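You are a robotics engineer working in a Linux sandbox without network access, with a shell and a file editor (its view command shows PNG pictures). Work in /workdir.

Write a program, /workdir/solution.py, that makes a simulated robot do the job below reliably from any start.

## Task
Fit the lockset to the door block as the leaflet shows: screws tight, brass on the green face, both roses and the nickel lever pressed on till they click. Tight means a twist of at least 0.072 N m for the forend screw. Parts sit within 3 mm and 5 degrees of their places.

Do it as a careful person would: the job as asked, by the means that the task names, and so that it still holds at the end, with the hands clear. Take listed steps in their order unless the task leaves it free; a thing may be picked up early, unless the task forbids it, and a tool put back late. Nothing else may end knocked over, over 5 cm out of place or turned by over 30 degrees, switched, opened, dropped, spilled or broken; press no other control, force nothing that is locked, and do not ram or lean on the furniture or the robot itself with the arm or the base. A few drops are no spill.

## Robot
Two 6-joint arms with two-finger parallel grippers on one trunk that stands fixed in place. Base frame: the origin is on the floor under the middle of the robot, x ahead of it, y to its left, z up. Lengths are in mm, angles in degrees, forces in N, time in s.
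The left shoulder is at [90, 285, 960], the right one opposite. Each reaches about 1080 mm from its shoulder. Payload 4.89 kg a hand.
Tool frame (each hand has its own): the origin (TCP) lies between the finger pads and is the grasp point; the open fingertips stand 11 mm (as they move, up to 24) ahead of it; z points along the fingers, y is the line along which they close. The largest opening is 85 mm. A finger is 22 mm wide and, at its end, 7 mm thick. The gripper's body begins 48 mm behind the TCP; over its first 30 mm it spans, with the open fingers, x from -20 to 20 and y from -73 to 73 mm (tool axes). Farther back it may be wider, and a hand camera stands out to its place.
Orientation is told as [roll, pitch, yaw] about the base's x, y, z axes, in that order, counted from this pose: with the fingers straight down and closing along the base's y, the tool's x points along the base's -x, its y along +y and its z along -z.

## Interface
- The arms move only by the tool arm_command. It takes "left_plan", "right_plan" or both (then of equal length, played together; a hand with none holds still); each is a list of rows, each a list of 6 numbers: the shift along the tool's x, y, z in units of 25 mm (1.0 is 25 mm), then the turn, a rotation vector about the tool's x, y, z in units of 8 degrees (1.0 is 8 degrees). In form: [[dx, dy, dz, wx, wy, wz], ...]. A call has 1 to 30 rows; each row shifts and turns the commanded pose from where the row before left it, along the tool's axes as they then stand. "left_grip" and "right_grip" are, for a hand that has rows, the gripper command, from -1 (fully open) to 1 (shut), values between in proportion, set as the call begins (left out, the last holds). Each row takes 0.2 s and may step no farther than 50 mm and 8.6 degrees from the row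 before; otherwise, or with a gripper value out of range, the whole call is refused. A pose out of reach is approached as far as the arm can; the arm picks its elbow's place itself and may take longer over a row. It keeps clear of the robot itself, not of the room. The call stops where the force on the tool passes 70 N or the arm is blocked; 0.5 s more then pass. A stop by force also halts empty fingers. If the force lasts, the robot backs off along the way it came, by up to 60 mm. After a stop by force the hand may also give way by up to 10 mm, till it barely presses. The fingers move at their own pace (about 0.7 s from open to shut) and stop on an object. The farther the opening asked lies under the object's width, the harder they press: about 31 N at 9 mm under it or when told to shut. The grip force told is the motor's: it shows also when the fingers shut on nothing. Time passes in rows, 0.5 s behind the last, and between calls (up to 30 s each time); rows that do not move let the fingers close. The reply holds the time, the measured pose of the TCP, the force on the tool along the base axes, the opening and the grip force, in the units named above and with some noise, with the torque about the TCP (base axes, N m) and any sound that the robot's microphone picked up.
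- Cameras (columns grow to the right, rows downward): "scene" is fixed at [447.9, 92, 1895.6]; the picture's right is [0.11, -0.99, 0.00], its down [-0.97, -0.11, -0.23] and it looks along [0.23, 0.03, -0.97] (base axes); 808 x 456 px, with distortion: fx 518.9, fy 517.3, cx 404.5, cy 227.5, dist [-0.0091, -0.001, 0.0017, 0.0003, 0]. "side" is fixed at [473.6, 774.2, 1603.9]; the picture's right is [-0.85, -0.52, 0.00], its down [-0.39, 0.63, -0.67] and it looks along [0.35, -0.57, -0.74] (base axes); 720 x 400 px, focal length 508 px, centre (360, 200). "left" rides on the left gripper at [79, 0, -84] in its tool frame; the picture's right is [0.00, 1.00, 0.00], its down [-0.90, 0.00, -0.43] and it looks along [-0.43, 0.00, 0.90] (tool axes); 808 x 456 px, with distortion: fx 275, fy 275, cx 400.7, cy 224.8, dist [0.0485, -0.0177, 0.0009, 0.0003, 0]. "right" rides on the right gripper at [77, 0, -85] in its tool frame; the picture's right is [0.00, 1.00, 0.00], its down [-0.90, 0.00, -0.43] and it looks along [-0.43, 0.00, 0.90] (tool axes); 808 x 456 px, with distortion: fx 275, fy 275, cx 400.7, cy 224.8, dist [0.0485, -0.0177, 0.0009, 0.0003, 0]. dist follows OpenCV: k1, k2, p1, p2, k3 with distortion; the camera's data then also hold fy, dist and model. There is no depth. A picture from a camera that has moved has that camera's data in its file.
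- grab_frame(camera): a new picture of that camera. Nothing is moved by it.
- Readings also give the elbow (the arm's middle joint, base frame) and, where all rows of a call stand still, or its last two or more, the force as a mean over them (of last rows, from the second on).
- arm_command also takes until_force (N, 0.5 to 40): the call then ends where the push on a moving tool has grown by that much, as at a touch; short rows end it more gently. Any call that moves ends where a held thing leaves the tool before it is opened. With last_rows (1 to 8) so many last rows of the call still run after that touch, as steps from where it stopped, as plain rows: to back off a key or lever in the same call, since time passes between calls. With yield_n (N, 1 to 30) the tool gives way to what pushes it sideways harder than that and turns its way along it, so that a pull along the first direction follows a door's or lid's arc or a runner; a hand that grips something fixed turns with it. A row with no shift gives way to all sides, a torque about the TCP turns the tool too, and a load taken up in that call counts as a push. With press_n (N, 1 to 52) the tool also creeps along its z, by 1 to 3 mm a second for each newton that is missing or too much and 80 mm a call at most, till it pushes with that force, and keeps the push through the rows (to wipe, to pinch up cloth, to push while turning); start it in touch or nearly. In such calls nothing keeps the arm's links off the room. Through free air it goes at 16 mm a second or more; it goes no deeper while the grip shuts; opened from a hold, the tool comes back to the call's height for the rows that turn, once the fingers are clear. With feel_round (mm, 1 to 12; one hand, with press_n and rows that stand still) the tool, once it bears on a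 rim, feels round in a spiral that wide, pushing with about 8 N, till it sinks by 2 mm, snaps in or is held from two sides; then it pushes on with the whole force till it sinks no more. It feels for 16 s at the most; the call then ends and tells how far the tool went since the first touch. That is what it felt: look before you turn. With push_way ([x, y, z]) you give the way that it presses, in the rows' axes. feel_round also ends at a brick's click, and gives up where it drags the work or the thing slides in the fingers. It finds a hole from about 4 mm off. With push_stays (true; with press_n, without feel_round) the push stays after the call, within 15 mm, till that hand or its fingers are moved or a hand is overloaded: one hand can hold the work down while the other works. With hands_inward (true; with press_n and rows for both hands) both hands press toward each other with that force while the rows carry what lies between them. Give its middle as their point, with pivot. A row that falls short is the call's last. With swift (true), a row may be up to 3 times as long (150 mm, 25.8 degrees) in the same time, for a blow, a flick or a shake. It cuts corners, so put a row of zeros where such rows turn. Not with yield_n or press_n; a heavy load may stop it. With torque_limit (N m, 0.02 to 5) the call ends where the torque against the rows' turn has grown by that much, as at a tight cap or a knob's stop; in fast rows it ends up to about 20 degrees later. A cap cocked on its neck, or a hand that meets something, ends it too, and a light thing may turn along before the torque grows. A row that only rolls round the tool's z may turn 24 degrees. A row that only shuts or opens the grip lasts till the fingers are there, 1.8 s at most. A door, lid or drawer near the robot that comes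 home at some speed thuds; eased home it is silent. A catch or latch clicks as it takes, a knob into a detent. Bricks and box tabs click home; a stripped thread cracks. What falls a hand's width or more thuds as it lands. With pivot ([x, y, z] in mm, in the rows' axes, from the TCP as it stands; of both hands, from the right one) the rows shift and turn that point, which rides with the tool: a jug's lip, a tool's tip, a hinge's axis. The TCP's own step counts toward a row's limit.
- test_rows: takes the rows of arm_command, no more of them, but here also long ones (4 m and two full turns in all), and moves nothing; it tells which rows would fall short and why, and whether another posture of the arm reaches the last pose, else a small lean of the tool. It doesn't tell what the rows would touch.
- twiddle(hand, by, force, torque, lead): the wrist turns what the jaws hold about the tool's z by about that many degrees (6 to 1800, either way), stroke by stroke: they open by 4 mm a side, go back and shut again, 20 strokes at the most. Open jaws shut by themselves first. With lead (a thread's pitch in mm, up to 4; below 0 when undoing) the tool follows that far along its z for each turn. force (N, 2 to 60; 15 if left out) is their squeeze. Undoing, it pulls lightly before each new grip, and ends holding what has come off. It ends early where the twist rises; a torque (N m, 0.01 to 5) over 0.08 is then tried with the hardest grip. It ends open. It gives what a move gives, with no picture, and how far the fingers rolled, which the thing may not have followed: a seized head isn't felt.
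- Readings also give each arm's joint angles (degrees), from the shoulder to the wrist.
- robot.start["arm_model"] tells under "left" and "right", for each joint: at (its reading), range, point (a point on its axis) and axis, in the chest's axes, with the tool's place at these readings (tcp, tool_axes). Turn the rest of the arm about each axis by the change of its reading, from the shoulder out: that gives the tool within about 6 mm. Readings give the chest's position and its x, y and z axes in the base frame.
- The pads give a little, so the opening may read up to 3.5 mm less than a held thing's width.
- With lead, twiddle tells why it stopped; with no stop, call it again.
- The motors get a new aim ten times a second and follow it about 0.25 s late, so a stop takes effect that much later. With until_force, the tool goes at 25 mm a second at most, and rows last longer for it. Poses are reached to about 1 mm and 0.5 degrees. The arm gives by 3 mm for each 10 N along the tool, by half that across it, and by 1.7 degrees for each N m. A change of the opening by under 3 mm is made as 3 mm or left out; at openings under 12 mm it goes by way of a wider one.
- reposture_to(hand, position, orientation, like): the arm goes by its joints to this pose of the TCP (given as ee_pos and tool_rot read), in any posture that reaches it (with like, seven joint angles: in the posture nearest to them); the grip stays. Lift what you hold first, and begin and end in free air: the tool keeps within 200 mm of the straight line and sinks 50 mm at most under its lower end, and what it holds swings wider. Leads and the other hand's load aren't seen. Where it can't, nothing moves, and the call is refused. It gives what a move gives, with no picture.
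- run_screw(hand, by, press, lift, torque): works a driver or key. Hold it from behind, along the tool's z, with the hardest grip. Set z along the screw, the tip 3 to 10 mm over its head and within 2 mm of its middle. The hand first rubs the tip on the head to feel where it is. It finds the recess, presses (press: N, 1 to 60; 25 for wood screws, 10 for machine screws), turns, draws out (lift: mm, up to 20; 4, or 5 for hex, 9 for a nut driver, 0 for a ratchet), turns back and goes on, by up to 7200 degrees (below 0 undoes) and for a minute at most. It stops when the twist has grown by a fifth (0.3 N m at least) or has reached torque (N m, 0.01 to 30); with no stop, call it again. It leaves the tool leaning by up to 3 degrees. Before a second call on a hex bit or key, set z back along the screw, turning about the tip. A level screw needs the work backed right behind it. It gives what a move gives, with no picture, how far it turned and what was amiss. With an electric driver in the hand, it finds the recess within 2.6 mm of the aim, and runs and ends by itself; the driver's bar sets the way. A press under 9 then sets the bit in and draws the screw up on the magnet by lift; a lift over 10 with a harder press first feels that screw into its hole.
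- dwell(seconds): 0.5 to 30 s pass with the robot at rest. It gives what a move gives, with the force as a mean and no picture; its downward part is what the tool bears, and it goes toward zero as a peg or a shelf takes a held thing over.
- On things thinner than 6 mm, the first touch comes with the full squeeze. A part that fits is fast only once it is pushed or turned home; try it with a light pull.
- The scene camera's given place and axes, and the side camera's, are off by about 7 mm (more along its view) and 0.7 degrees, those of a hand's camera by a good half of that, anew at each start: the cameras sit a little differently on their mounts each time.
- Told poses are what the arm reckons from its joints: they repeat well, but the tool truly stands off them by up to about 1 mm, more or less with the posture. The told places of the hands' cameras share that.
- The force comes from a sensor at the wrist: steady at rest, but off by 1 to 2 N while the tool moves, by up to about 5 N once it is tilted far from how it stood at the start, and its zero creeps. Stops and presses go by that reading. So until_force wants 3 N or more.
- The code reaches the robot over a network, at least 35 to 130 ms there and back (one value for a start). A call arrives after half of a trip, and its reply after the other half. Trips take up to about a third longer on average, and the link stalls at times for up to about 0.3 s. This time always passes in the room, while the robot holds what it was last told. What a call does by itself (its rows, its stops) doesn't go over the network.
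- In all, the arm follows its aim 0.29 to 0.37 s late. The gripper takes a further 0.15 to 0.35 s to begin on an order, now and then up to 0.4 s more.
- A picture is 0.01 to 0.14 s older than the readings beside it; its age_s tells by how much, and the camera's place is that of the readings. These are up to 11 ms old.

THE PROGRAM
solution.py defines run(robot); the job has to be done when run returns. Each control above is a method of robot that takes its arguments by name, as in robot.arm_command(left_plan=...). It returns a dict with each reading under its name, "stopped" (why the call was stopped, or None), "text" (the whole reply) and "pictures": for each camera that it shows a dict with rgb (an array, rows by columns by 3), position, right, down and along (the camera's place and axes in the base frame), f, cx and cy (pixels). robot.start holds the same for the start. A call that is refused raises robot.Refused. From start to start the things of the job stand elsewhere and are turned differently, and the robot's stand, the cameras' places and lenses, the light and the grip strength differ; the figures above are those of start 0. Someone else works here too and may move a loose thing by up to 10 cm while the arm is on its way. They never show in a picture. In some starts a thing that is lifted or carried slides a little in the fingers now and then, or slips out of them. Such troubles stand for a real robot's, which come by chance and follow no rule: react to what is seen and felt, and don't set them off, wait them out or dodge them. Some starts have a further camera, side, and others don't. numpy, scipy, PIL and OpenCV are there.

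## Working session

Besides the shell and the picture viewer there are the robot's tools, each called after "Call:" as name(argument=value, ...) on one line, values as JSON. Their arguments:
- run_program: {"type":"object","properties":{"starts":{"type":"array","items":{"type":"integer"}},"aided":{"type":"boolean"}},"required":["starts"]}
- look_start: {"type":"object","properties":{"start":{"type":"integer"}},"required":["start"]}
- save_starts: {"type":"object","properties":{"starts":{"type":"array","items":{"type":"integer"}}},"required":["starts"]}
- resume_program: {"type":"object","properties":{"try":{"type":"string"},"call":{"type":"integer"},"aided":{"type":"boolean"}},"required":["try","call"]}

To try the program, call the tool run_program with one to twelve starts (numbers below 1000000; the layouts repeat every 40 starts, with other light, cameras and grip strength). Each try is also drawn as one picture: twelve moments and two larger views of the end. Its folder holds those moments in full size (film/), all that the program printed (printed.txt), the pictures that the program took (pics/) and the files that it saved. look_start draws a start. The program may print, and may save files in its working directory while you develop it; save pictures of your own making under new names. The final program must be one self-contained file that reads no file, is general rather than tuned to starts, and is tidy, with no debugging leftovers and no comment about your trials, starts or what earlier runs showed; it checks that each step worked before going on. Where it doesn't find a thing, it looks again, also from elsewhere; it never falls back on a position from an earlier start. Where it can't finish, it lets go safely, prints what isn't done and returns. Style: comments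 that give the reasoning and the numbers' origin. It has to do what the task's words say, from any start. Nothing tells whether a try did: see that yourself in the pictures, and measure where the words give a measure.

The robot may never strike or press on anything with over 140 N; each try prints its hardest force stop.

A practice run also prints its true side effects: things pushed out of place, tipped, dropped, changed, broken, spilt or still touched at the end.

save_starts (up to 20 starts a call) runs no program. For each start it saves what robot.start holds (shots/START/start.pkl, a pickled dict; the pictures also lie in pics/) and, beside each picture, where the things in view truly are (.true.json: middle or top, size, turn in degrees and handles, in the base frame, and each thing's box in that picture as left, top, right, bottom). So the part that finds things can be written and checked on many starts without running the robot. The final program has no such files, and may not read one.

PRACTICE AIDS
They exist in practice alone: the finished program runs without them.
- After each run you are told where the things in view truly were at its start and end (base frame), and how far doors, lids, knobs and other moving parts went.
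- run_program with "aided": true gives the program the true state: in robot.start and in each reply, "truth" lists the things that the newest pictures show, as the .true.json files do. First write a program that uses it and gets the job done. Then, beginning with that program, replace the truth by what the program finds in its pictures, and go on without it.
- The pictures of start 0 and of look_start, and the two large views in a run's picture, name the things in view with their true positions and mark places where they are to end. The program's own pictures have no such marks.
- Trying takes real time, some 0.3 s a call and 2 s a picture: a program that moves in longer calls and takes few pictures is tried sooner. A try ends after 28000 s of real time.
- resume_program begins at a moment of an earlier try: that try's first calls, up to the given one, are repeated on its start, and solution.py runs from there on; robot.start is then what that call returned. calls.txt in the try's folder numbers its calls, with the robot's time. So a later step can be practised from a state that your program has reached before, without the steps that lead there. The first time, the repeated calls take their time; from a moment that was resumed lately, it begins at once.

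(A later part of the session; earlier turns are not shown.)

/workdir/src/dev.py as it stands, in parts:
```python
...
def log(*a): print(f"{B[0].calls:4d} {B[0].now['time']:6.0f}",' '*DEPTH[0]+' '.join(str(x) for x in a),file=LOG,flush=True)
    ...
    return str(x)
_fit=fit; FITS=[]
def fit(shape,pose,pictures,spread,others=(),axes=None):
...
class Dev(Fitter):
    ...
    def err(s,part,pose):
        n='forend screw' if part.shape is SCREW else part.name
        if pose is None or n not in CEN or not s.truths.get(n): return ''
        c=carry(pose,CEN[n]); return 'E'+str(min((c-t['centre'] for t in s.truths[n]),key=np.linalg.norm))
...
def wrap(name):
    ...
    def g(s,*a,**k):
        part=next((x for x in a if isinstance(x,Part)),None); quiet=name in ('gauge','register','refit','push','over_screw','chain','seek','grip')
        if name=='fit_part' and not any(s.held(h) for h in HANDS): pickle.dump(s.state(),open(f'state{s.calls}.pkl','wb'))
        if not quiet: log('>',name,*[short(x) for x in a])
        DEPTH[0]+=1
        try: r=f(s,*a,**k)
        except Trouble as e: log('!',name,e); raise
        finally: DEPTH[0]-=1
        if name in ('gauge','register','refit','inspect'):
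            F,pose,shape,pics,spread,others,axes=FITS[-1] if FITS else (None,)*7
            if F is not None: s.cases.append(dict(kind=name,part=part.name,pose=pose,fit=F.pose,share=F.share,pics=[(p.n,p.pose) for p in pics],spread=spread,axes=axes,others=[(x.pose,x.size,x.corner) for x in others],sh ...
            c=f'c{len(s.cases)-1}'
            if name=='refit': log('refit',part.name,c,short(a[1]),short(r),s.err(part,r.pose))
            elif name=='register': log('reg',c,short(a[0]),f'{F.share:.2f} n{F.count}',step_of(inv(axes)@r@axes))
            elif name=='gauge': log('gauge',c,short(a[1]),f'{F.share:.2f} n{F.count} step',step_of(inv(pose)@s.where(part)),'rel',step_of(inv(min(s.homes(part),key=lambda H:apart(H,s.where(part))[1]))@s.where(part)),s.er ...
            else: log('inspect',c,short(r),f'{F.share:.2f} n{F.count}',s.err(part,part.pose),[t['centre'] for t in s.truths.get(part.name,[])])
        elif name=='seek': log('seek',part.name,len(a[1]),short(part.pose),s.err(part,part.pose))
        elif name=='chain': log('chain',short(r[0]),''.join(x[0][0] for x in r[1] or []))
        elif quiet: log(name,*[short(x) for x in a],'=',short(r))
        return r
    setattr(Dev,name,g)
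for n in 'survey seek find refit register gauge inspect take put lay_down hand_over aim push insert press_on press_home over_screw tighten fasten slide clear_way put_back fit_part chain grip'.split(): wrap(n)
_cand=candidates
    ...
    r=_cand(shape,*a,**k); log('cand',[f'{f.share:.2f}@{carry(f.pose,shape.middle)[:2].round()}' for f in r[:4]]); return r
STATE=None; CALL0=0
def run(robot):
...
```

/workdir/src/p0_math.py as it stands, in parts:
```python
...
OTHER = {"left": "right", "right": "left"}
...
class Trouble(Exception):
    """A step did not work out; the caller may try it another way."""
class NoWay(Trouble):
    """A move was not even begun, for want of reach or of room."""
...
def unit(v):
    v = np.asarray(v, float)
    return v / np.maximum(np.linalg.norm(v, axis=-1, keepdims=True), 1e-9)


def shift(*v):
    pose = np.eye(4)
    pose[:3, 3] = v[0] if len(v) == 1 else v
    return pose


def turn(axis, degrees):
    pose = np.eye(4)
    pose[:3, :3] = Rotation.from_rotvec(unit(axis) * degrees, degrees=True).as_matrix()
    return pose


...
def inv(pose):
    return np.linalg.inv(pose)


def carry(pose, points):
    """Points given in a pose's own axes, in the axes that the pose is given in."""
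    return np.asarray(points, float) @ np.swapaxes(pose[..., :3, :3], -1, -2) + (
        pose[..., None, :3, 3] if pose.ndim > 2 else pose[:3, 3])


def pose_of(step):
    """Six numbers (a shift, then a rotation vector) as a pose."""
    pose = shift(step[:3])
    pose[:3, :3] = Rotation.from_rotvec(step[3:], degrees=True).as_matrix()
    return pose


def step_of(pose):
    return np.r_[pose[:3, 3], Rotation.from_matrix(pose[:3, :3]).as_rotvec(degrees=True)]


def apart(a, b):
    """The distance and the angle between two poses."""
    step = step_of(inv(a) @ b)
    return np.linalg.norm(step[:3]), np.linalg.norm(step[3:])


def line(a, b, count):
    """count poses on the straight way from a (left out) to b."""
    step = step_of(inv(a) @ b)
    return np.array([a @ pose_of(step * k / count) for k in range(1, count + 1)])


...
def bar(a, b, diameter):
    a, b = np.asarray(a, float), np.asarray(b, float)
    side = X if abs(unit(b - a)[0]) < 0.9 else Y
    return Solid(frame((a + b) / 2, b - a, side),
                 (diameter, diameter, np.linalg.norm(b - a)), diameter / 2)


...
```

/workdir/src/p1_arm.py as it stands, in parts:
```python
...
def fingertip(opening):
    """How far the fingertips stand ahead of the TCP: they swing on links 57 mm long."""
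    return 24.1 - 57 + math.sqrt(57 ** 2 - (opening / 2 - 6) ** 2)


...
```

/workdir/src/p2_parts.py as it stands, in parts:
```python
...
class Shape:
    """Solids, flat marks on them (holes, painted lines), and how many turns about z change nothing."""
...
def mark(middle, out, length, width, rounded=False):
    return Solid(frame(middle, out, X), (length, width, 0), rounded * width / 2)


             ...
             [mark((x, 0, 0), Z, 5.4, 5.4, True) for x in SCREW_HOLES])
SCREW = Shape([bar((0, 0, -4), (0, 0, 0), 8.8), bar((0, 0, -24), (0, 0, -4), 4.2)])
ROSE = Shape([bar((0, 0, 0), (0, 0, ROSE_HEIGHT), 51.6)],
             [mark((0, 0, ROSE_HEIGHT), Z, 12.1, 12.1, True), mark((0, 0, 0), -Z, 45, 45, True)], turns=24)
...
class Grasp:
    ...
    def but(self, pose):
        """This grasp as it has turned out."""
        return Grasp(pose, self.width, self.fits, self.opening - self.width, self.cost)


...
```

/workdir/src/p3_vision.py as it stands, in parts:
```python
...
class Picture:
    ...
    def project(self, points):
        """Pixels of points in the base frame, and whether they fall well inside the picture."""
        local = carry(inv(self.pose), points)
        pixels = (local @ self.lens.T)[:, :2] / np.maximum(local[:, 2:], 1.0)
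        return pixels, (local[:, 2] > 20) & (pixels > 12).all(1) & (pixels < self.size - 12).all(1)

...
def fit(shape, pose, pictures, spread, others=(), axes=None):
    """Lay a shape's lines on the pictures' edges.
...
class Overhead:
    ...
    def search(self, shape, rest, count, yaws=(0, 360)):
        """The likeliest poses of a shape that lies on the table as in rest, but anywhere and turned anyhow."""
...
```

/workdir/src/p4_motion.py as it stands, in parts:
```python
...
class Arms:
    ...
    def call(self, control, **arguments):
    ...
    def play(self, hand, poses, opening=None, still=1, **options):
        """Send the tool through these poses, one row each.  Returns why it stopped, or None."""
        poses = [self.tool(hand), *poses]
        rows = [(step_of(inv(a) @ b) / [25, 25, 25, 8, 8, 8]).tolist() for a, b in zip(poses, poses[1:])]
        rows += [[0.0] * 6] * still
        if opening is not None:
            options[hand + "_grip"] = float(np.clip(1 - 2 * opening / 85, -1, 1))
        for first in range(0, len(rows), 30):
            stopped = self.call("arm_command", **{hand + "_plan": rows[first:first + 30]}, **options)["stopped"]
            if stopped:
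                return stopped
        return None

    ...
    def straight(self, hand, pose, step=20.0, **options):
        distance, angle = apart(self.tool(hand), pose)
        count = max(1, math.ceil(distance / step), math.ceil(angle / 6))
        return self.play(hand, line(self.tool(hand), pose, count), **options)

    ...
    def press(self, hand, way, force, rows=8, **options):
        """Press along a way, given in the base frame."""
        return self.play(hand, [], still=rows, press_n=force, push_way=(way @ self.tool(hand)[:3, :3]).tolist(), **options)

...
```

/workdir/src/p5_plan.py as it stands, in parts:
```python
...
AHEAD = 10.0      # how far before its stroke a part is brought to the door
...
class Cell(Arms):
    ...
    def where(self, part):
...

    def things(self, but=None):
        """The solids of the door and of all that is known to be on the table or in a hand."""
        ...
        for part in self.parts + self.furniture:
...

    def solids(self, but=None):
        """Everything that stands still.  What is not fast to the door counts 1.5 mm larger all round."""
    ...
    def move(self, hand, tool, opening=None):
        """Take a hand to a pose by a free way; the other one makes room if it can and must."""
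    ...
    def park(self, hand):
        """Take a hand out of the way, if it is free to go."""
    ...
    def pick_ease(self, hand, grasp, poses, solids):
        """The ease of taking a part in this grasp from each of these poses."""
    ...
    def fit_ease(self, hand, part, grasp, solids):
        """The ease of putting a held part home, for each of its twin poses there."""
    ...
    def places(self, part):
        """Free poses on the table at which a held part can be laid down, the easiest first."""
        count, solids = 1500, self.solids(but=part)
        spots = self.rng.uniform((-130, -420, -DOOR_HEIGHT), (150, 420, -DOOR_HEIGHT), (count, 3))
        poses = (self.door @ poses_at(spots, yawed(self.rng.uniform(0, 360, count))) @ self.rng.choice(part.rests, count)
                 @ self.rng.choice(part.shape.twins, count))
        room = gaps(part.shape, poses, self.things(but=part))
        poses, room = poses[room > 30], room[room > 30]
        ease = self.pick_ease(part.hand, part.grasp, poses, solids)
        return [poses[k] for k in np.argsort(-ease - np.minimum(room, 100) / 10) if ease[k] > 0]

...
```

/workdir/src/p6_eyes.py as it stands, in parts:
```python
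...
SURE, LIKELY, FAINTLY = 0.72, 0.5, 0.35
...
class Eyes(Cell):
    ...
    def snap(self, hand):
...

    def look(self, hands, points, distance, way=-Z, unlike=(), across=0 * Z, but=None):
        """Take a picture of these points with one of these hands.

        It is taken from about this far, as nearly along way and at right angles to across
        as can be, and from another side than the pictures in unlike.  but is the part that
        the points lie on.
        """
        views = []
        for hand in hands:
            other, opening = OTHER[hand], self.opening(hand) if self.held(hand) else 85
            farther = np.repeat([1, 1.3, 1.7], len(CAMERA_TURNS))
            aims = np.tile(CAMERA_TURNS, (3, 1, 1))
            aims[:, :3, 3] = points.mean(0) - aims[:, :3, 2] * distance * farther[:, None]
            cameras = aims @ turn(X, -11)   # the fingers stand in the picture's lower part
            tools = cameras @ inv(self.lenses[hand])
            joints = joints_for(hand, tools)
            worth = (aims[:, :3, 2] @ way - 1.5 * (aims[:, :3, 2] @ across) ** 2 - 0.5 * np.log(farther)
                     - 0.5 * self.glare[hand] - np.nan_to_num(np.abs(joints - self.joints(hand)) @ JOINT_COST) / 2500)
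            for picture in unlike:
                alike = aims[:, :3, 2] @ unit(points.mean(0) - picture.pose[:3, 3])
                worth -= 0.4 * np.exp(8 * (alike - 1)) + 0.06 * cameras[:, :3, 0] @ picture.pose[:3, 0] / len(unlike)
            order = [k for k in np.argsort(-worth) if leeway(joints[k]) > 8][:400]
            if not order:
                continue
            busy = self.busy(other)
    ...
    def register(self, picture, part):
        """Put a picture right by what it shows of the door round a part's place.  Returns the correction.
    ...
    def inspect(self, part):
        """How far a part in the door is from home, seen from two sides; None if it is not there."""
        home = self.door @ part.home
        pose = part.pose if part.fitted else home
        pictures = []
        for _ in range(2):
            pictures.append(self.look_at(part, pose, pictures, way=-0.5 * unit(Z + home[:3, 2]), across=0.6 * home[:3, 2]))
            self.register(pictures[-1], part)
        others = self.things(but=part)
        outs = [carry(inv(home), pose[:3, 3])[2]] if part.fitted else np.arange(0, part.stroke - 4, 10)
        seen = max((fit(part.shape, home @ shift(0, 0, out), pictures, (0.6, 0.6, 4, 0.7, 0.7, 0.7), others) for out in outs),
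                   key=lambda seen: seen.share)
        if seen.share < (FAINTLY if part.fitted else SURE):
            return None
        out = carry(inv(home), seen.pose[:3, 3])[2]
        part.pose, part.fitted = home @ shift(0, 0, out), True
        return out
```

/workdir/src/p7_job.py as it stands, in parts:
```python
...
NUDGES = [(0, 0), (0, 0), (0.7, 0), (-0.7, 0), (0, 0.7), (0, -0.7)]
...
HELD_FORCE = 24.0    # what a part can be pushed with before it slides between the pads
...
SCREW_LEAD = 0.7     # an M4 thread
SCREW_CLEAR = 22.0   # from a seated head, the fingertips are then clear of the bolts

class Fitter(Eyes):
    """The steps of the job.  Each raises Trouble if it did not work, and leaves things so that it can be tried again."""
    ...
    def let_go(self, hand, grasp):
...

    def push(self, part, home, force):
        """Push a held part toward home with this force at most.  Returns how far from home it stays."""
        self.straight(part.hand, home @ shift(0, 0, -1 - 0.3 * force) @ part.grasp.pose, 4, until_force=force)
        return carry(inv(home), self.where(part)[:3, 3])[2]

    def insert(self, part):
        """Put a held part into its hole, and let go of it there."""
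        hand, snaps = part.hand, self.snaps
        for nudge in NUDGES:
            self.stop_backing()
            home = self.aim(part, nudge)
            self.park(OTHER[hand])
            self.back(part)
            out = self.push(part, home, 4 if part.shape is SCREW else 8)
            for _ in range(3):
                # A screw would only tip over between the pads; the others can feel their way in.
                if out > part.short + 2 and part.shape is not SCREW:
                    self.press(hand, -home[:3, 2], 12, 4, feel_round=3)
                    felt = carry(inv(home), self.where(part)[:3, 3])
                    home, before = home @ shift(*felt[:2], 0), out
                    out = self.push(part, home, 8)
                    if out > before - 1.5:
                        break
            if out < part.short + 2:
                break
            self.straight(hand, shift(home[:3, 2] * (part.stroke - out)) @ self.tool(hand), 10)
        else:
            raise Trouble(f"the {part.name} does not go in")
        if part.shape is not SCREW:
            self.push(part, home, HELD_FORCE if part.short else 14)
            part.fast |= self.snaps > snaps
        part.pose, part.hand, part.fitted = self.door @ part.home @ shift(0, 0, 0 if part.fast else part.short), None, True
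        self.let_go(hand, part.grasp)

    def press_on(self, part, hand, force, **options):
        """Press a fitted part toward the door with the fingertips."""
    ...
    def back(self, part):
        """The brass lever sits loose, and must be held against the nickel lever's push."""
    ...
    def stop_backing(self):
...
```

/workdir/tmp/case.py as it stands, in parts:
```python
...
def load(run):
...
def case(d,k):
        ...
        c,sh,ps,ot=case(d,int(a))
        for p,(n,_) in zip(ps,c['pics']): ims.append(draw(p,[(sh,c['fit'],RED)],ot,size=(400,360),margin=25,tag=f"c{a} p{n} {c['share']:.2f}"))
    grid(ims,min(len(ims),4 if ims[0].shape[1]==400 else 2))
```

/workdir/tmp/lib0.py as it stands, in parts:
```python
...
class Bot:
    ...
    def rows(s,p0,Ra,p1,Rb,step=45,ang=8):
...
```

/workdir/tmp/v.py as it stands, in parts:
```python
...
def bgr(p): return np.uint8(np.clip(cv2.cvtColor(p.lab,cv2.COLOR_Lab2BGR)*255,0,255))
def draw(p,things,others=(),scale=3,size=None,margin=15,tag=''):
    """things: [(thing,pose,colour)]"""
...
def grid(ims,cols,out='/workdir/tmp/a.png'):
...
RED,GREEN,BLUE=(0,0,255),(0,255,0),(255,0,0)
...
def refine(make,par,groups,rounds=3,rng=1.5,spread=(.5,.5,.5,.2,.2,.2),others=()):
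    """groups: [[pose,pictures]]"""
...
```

```bash
cd /workdir; cd tmp; cat > z1.py <<'E'
from case import *
d=load('031'); ims=[]
for a in (29,43,49,52):
    c,sh,ps,ot=case(d,a)
    for p,(n,_) in zip(ps,c['pics']):
        m=p.project(carry(c['fit'],[[0,0,-12]]))[0][0]; s=5
        im=cv2.warpAffine(bgr(p),np.float32([[s,0,160-m[0]*s],[0,s,190-m[1]*s]]),(320,380),flags=cv2.INTER_CUBIC)
        for u in p.project(carry(c['fit'],[[0,0,0],[0,0,-24]]))[0]: cv2.circle(im,tuple(np.int32((u-m)*s+(160,190))),2,RED,-1)
        cv2.putText(im,f'c{a} p{n}',(3,14),0,0.5,(255,0,255),1)
        ims.append(im)
grid(ims[1::2]+ims[::2],4)
E
python z1.py
```

```text
(no output)
```

View /workdir/tmp/a.png

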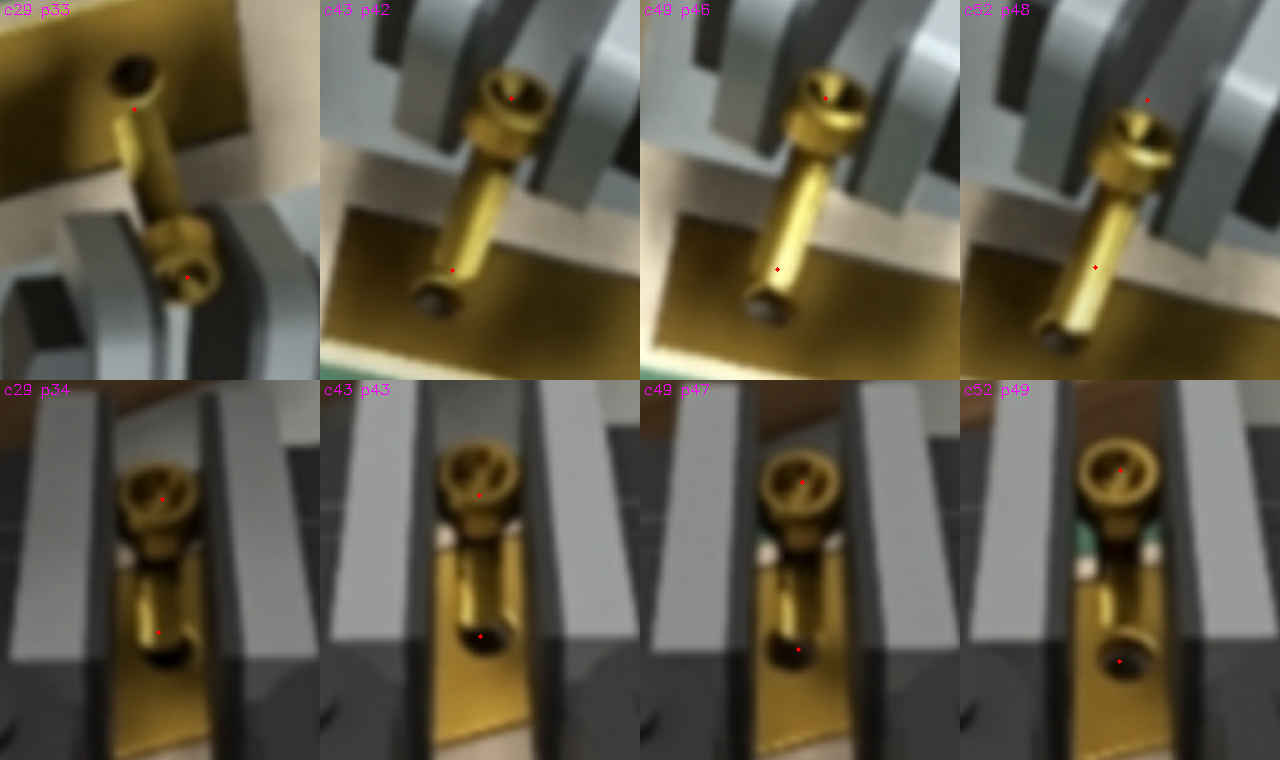

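```bash
cd /workdir/tmp; cat > z2.py <<'E'
from case import *
d=load('031'); G=[]
for a in (29,32,35,43,46,24,1):
    c,sh,ps,ot=case(d,a); G.append([c['fit'],ps])
def make(D,H,L,S,M): return Shape([bar((0,0,-H),(0,0,0),D),bar((0,0,-L),(0,0,-H),S)],[mark((0,0,0),Z,M,M,True)])
par=refine(make,dict(D=7.4,H=4,L=24,S=4.1,M=5),G,rounds=4,rng=1.0,spread=(.8,.8,.8,2,2,.01))
ims=[]
for P,ps in G[:1]+G[3:]:
    for p in ps: ims.append(draw(p,[(make(**par),P,RED)],size=(320,320),margin=15))
grid(ims,4)
E
python z2.py
```

```text
0.687 {'D': 7.94, 'H': 4.32, 'L': 24.01, 'S': 4.53, 'M': 5.42}
0.733 {'D': 7.89, 'H': 4.53, 'L': 23.93, 'S': 4.67, 'M': 5.29}
0.743 {'D': 7.85, 'H': 4.67, 'L': 23.94, 'S': 4.68, 'M': 5.33}
0.746 {'D': 7.78, 'H': 4.76, 'L': 24.04, 'S': 4.71, 'M': 5.4}
```

View /workdir/tmp/a.png

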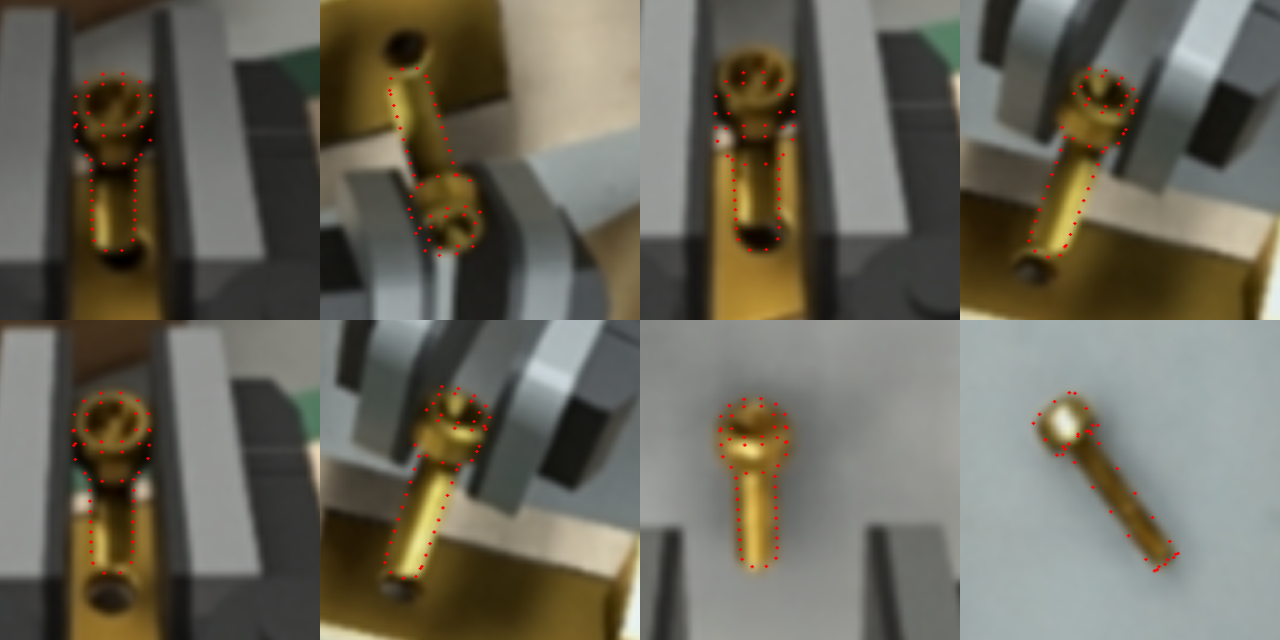

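```bash
cd /workdir/src; cp -r ../src ../src_bak4; python - <<'E'
import re
def sub(f,a,b,n=1):
    s=open(f).read(); assert s.count(a)>=1,(f,a); open(f,'w').write(s.replace(a,b) if n==0 else s.replace(a,b,n))
def body(f,name,new):
    s=open(f).read(); m=re.search(r'^    def '+name+r'\(.*?(?=^    def |^    @|^\S|\Z)',s,re.S|re.M); assert m,name
    tail=re.search(r'\n*\Z',m.group(0)).group(0)
    open(f,'w').write(s[:m.start()]+(new.strip('\n')+tail if new else '')+s[m.end():])
open('/workdir/tmp/ed.py','w').write('''import re,os
os.chdir('/workdir/src')
def sub(f,a,b,n=1):
    s=open(f).read(); assert s.count(a)>=1,(f,a); open(f,'w').write(s.replace(a,b) if n==0 else s.replace(a,b,n))
def body(f,name,new):
    s=open(f).read(); m=re.search(r'^    def '+name+r'\\(.*?(?=^    def |^    @|^\\S|\\Z)',s,re.S|re.M); assert m,name
    tail=re.search(r'\\n*\\Z',m.group(0)).group(0)
    open(f,'w').write(s[:m.start()]+(new.strip('\\n')+tail if new else '')+s[m.end():])
P0,P1,P2,P3,P4,P5,P6,P7='p0_math.py p1_arm.py p2_parts.py p3_vision.py p4_motion.py p5_plan.py p6_eyes.py p7_job.py'.split()
''')
sub('p2_parts.py','SCREW = Shape([bar((0, 0, -4), (0, 0, 0), 8.8), bar((0, 0, -24), (0, 0, -4), 4.2)])',
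 'SCREW = Shape([bar((0, 0, -4.5), (0, 0, 0), 8), bar((0, 0, -24), (0, 0, -4.5), 4.5)], [mark((0, 0, 0), Z, 5.3, 5.3, True)])')
sub('p4_motion.py','''            stopped = self.call("arm_command", **{hand + "_plan": rows[first:first + 30]}, **options)["stopped"]
            if stopped:
                return stopped
''','''            reply = self.call("arm_command", **{hand + "_plan": rows[first:first + 30]}, **options)
            if reply["stopped"] or "out of reach" in reply["text"]:
                return reply["stopped"] or "out of reach"
''')
body('p4_motion.py','settle','''
    def settle(self, hand, pose, point=None, **options):
        """Go to a pose as exactly as can be.  Returns why the hand stopped, or None.

        The tool stands on a grid of about 1.1 mm and half a degree.  So a small error is
        only corrected in part, lest it hop to and fro; and what is left, square to the
        z axis of the pose point (in the tool's axes), is taken out there by a slight turn.
        """
        stopped = self.straight(hand, pose, 5.0, still=2, **options)
        for _ in range(3):
            if not stopped and apart(self.tool(hand), pose)[0] > 0.8:
                stopped = self.play(hand, line(self.tool(hand), pose, 5)[2:3], still=2, **options)
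        for _ in range(2 * (point is not None)):
            error = carry(inv(self.tool(hand) @ point), (pose @ point)[:3, 3])[:2]
            if not stopped and np.linalg.norm(error) > 0.25:
                swing = np.cross(point[:3, 3], point[:3, :2].T) * math.pi / 180
                degrees = swing.T @ np.linalg.solve(swing @ swing.T + 0.02 * np.eye(2), error)
                stopped = self.play(hand, [self.tool(hand) @ pose_of(np.r_[0 * Z, degrees])], still=2, **options)
        return stopped
''')
sub('p5_plan.py','''        ease = self.pick_ease(part.hand, part.grasp, poses, solids)
        return [poses[k]''','''        # It may hang askew, so that the fingers meet the table first; it is then let go a little above it.
        ease = self.pick_ease(part.hand, part.grasp, shift(0, 0, 6) @ poses, solids)
        return [poses[k]''')
sub('p6_eyes.py','across=0 * Z, but=None):','across=(), but=None):')
sub('p6_eyes.py','''as nearly along way and at right angles to across
        as can be, and from another side than the pictures in unlike.  but is the part that
        the points lie on.''','''as nearly along way and at right angles to the ways
        in across as can be, and from another side than the pictures in unlike.  but is the
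        part that the points lie on.''')
sub('p6_eyes.py','''aims[:, :3, 2] @ way - 1.5 * (aims[:, :3, 2] @ across) ** 2 - 0.5''','''aims[:, :3, 2] @ way - sum((aims[:, :3, 2] @ v) ** 2 for v in across) - 0.5''')
sub('p6_eyes.py','across=0.6 * home[:3, 2]','across=[0.75 * home[:3, 2]]')
body('p6_eyes.py','gauge','''
    def gauge(self, part, pictures, correction=np.eye(4)):
        """Measure how a part really lies in its hand, whose pose is off by correction.  Returns whether it was seen.

        The flat pads let it slide between them and turn about their closing line, but little else.
        """
        tool, others = correction @ self.tool(part.hand), self.things(but=part)
        pose, pads = tool @ inv(part.grasp.pose), tool @ shift(0, 0, fingertip(part.grasp.width) - 6)
        seen = fit(part.shape, pose, pictures, (1.5, 0.7, 1.5, 1, 2.5, 1), others, pads)
        if seen.share < SURE - 0.1:
            farther = fit(part.shape, pose, pictures, (5, 1, 5, 3, 12, 3), others, pads)
            seen = farther if farther.share > seen.share + 0.1 else seen
        if seen.share > FAINTLY:
            step = step_of(inv(pose) @ seen.pose)
            step[5] *= part.shape not in (ROSE, SCREW)   # how a round part is turned cannot be seen
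            part.grasp = part.grasp.but(inv(pose @ pose_of(step)) @ tool)
        return seen.share > FAINTLY
''')
body('p7_job.py','aim','''
    def present(self, part):
        """Bring a held part before its hole.  Returns the twin of its home that the arm gets to best."""
        ease = self.fit_ease(part.hand, part, part.grasp, self.solids(but=part))
        if ease.max() <= 0:
            raise NoWay(f"the {part.name} is not so held that it can be put home")
        homes = self.homes(part)
        home = homes[np.argmax(ease - [apart(home, self.where(part))[1] / 20 for home in homes])]
        self.move(part.hand, home @ shift(0, 0, part.stroke + AHEAD) @ part.grasp.pose)
        return home

    def aim(self, part):
        """Measure a held part against the door, seen from both hands.  Returns its home as its own arm reckons it."""
        hand, balls = part.hand, part.shape.balls
        lead = balls[balls[:, 2] - balls[:, 3] < (balls[:, 2] - balls[:, 3]).min() + 3, :3]
        points = np.r_[lead[::1 + len(lead) // 12], balls[::1 + len(balls) // 6, :3]]
        home = self.present(part)
        for _ in range(3):
            # One camera cannot tell how far away a thing is, so the other hand's looks from the side.
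            thought = self.where(part)
            sight = unit(carry(thought, points).mean(0) - (self.tool(hand) @ self.lenses[hand])[:3, 3])
            try:
                pictures = [self.look([OTHER[hand]], carry(thought, points), 150, -0.3 * Z,
                                      across=[1.2 * sight, 0.9 * home[:3, 2]], but=part)]
            except NoWay:
                pictures = []
            pictures.append(self.snap(hand))
            correction = [self.register(picture, part) for picture in pictures][-1]
            if not self.gauge(part, pictures, correction):
                raise Trouble(f"the {part.name} cannot be made out in the hand")
            distance, angle = apart(thought, self.where(part))
            self.park(OTHER[hand])
            home = self.present(part)
            if distance < 4 and angle < 4:
                break
        return inv(correction) @ home
''')
body('p7_job.py','push','''
    def push(self, part, home, force):
        """Push a held part along its way home, with this force at most.  Returns how far from home it stays."""
        way = carry(inv(home), self.where(part)[:3, 3])[2] + 1 + 0.3 * force   # the arm gives by 0.3 mm a newton
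        self.straight(part.hand, shift(-way * home[:3, 2]) @ self.tool(part.hand), 4, until_force=force)
        return carry(inv(home), self.where(part)[:3, 3])[2]
''')
body('p7_job.py','insert','''
    def insert(self, part):
        """Put a held part into its hole, and let go of it there."""
        hand, snaps, screw = part.hand, self.snaps, part.shape is SCREW
        enough = SCREW_STANDS if screw else part.short + 2
        for nudge in NUDGES:
            self.stop_backing()
            home = self.aim(part) @ shift(*nudge, 0)
            self.back(part)
            tip = inv(part.grasp.pose) @ shift(0, 0, -24) if screw else None
            self.settle(hand, home @ shift(0, 0, part.stroke) @ part.grasp.pose, tip, until_force=6)
            out = self.push(part, home, 4 if screw else 8)
            # A screw would only tip over between the pads; the others can feel their way in.
            for _ in range(0 if screw else 3):
                if out > enough:
                    self.press(hand, -home[:3, 2], 12, 4, feel_round=3)
                    before, out = out, self.push(part, home, 8)
                    if out > before - 1.5:
                        break
            if out < enough:
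                break
            self.straight(hand, shift(home[:3, 2] * (part.stroke + AHEAD - out)) @ self.tool(hand), 10)
        else:
            raise Trouble(f"the {part.name} does not go in")
        if not screw:
            self.push(part, home, HELD_FORCE if part.short else 14)
            part.fast |= self.snaps > snaps
        part.pose, part.hand, part.fitted = self.door @ part.home @ shift(0, 0, 0 if part.fast else part.short), None, True
        self.let_go(hand, part.grasp)
''')
sub('p7_job.py','SCREW_CLEAR = 22.0 ','SCREW_STANDS = 15.0  # a screw whose head is no higher than this over its seat stands in its hole by itself\nSCREW_CLEAR = 22.0 ')
sub('dev.py',"'rel',step_of(inv(min(s.homes(part),key=lambda H:apart(H,s.where(part))[1]))@s.where(part)),s.err(part,s.where(part)))","'rel',step_of(inv(min(s.homes(part),key=lambda H:apart(H,F.pose)[1]))@F.pose),s.err(part,F.pose))")
sub('dev.py',"step_of(inv(pose)@s.where(part))","step_of(inv(pose)@F.pose)")
sub('dev.py',"for n in 'survey seek","""_settle=Fitter.settle
def settle(s,h,pose,point=None,**o):
    r=_settle(s,h,pose,point,**o); log('settle',step_of(inv(pose@(np.eye(4) if point is None else point))@s.tool(h)@(np.eye(4) if point is None else point)),r); return r
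Dev.settle=settle
for n in 'survey seek""")
sub('dev.py',"_f=None" if False else "_fit=fit; FITS=[]","_fit=fit; FITS=[]")
E
cd /workdir; cat > res.sh <<'E'
#!/bin/sh
# res.sh RUN CALL : build solution.py that resumes at that state
cd /workdir; sh be.sh dev.py
python - "$1" "$2" <<'P'
import sys,glob
b=open(glob.glob(f'/workdir/runs/{sys.argv[1]}*/state{sys.argv[2]}.pkl')[0],'rb').read()
s=open('/workdir/solution.py').read().replace('STATE=None; CALL0=0',f'STATE={b!r}; CALL0={sys.argv[2]}')
open('/workdir/solution.py','w').write(s)
P
E
sh res.sh 031 82; sed -n 80,84p runs/031_start0/calls.txt
```

```text
80 182.6 s grab_frame
81 188.4 s arm_command
82 188.5 s grab_frame
83 194.6 s arm_command
84 199.5 s arm_command
```

Call:
resume_program(try="031_start0", call=82, aided=true)

```text
start 0: the program ran to its end; ended at 1167 s after 305 calls; force stops 0; side effects: none; picture: runs/035_start0/film.png
truly, at the start (base frame, mm): mortise lock middle [842.0, 338.0, 780.0], turned -79.0 degrees; brass lever middle [664.0, 379.0, 729.0], turned 12.0 degrees; thumbturn cylinder middle [620.0, 72.0, 757.0], turned 157.0 degrees; forend screw middle [749.0, -122.0, 723.0], turned -146.0 degrees; forend screw middle [746.0, 236.0, 723.0], turned 109.0 degrees; brass rose middle [661.0, 219.0, 725.0], turned -175.0 degrees; nickel rose middle [882.0, 12.0, 725.0], turned 80.0 degrees; nickel lever middle [690.0, -228.0, 729.0], turned -52.0 degrees; drilled block middle [680.0, -50.0, 729.0], turned -90.0 degrees; electric cross screwdriver middle [918.0, -172.0, 879.0], turned -69.0 degrees
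truly, at the end (base frame, mm): mortise lock middle [770.0, 130.0, 869.0], turned -90.0 degrees; brass lever middle [800.0, 147.0, 797.0], turned -95.0 degrees; thumbturn cylinder middle [744.0, 117.0, 842.0], turned -90.0 degrees; forend screw middle [838.0, 130.0, 892.0], turned -138.0 degrees; forend screw middle [702.0, 130.0, 892.0], turned 132.0 degrees; brass rose middle [800.0, 157.0, 843.0], turned 0.0 degrees; nickel rose middle [800.0, 103.0, 843.0], turned 0.0 degrees; nickel lever middle [801.0, 69.0, 797.0], turned -3.0 degrees
truly, parts that move: way bar (green end pushed in: it drives in; red: o slides from -5 (shut) to 5 (open) mm: 5 at the start, 5 to 5 on the way, 5 at the end; electric cross screwdriver shaft turns from 0 (shut) to 360 (open) degrees: -0 at the start, -0 to -0 on the way, -0 at the end
LEFT [] time 1166.5 calls 387 pics 52 cpu 24
```

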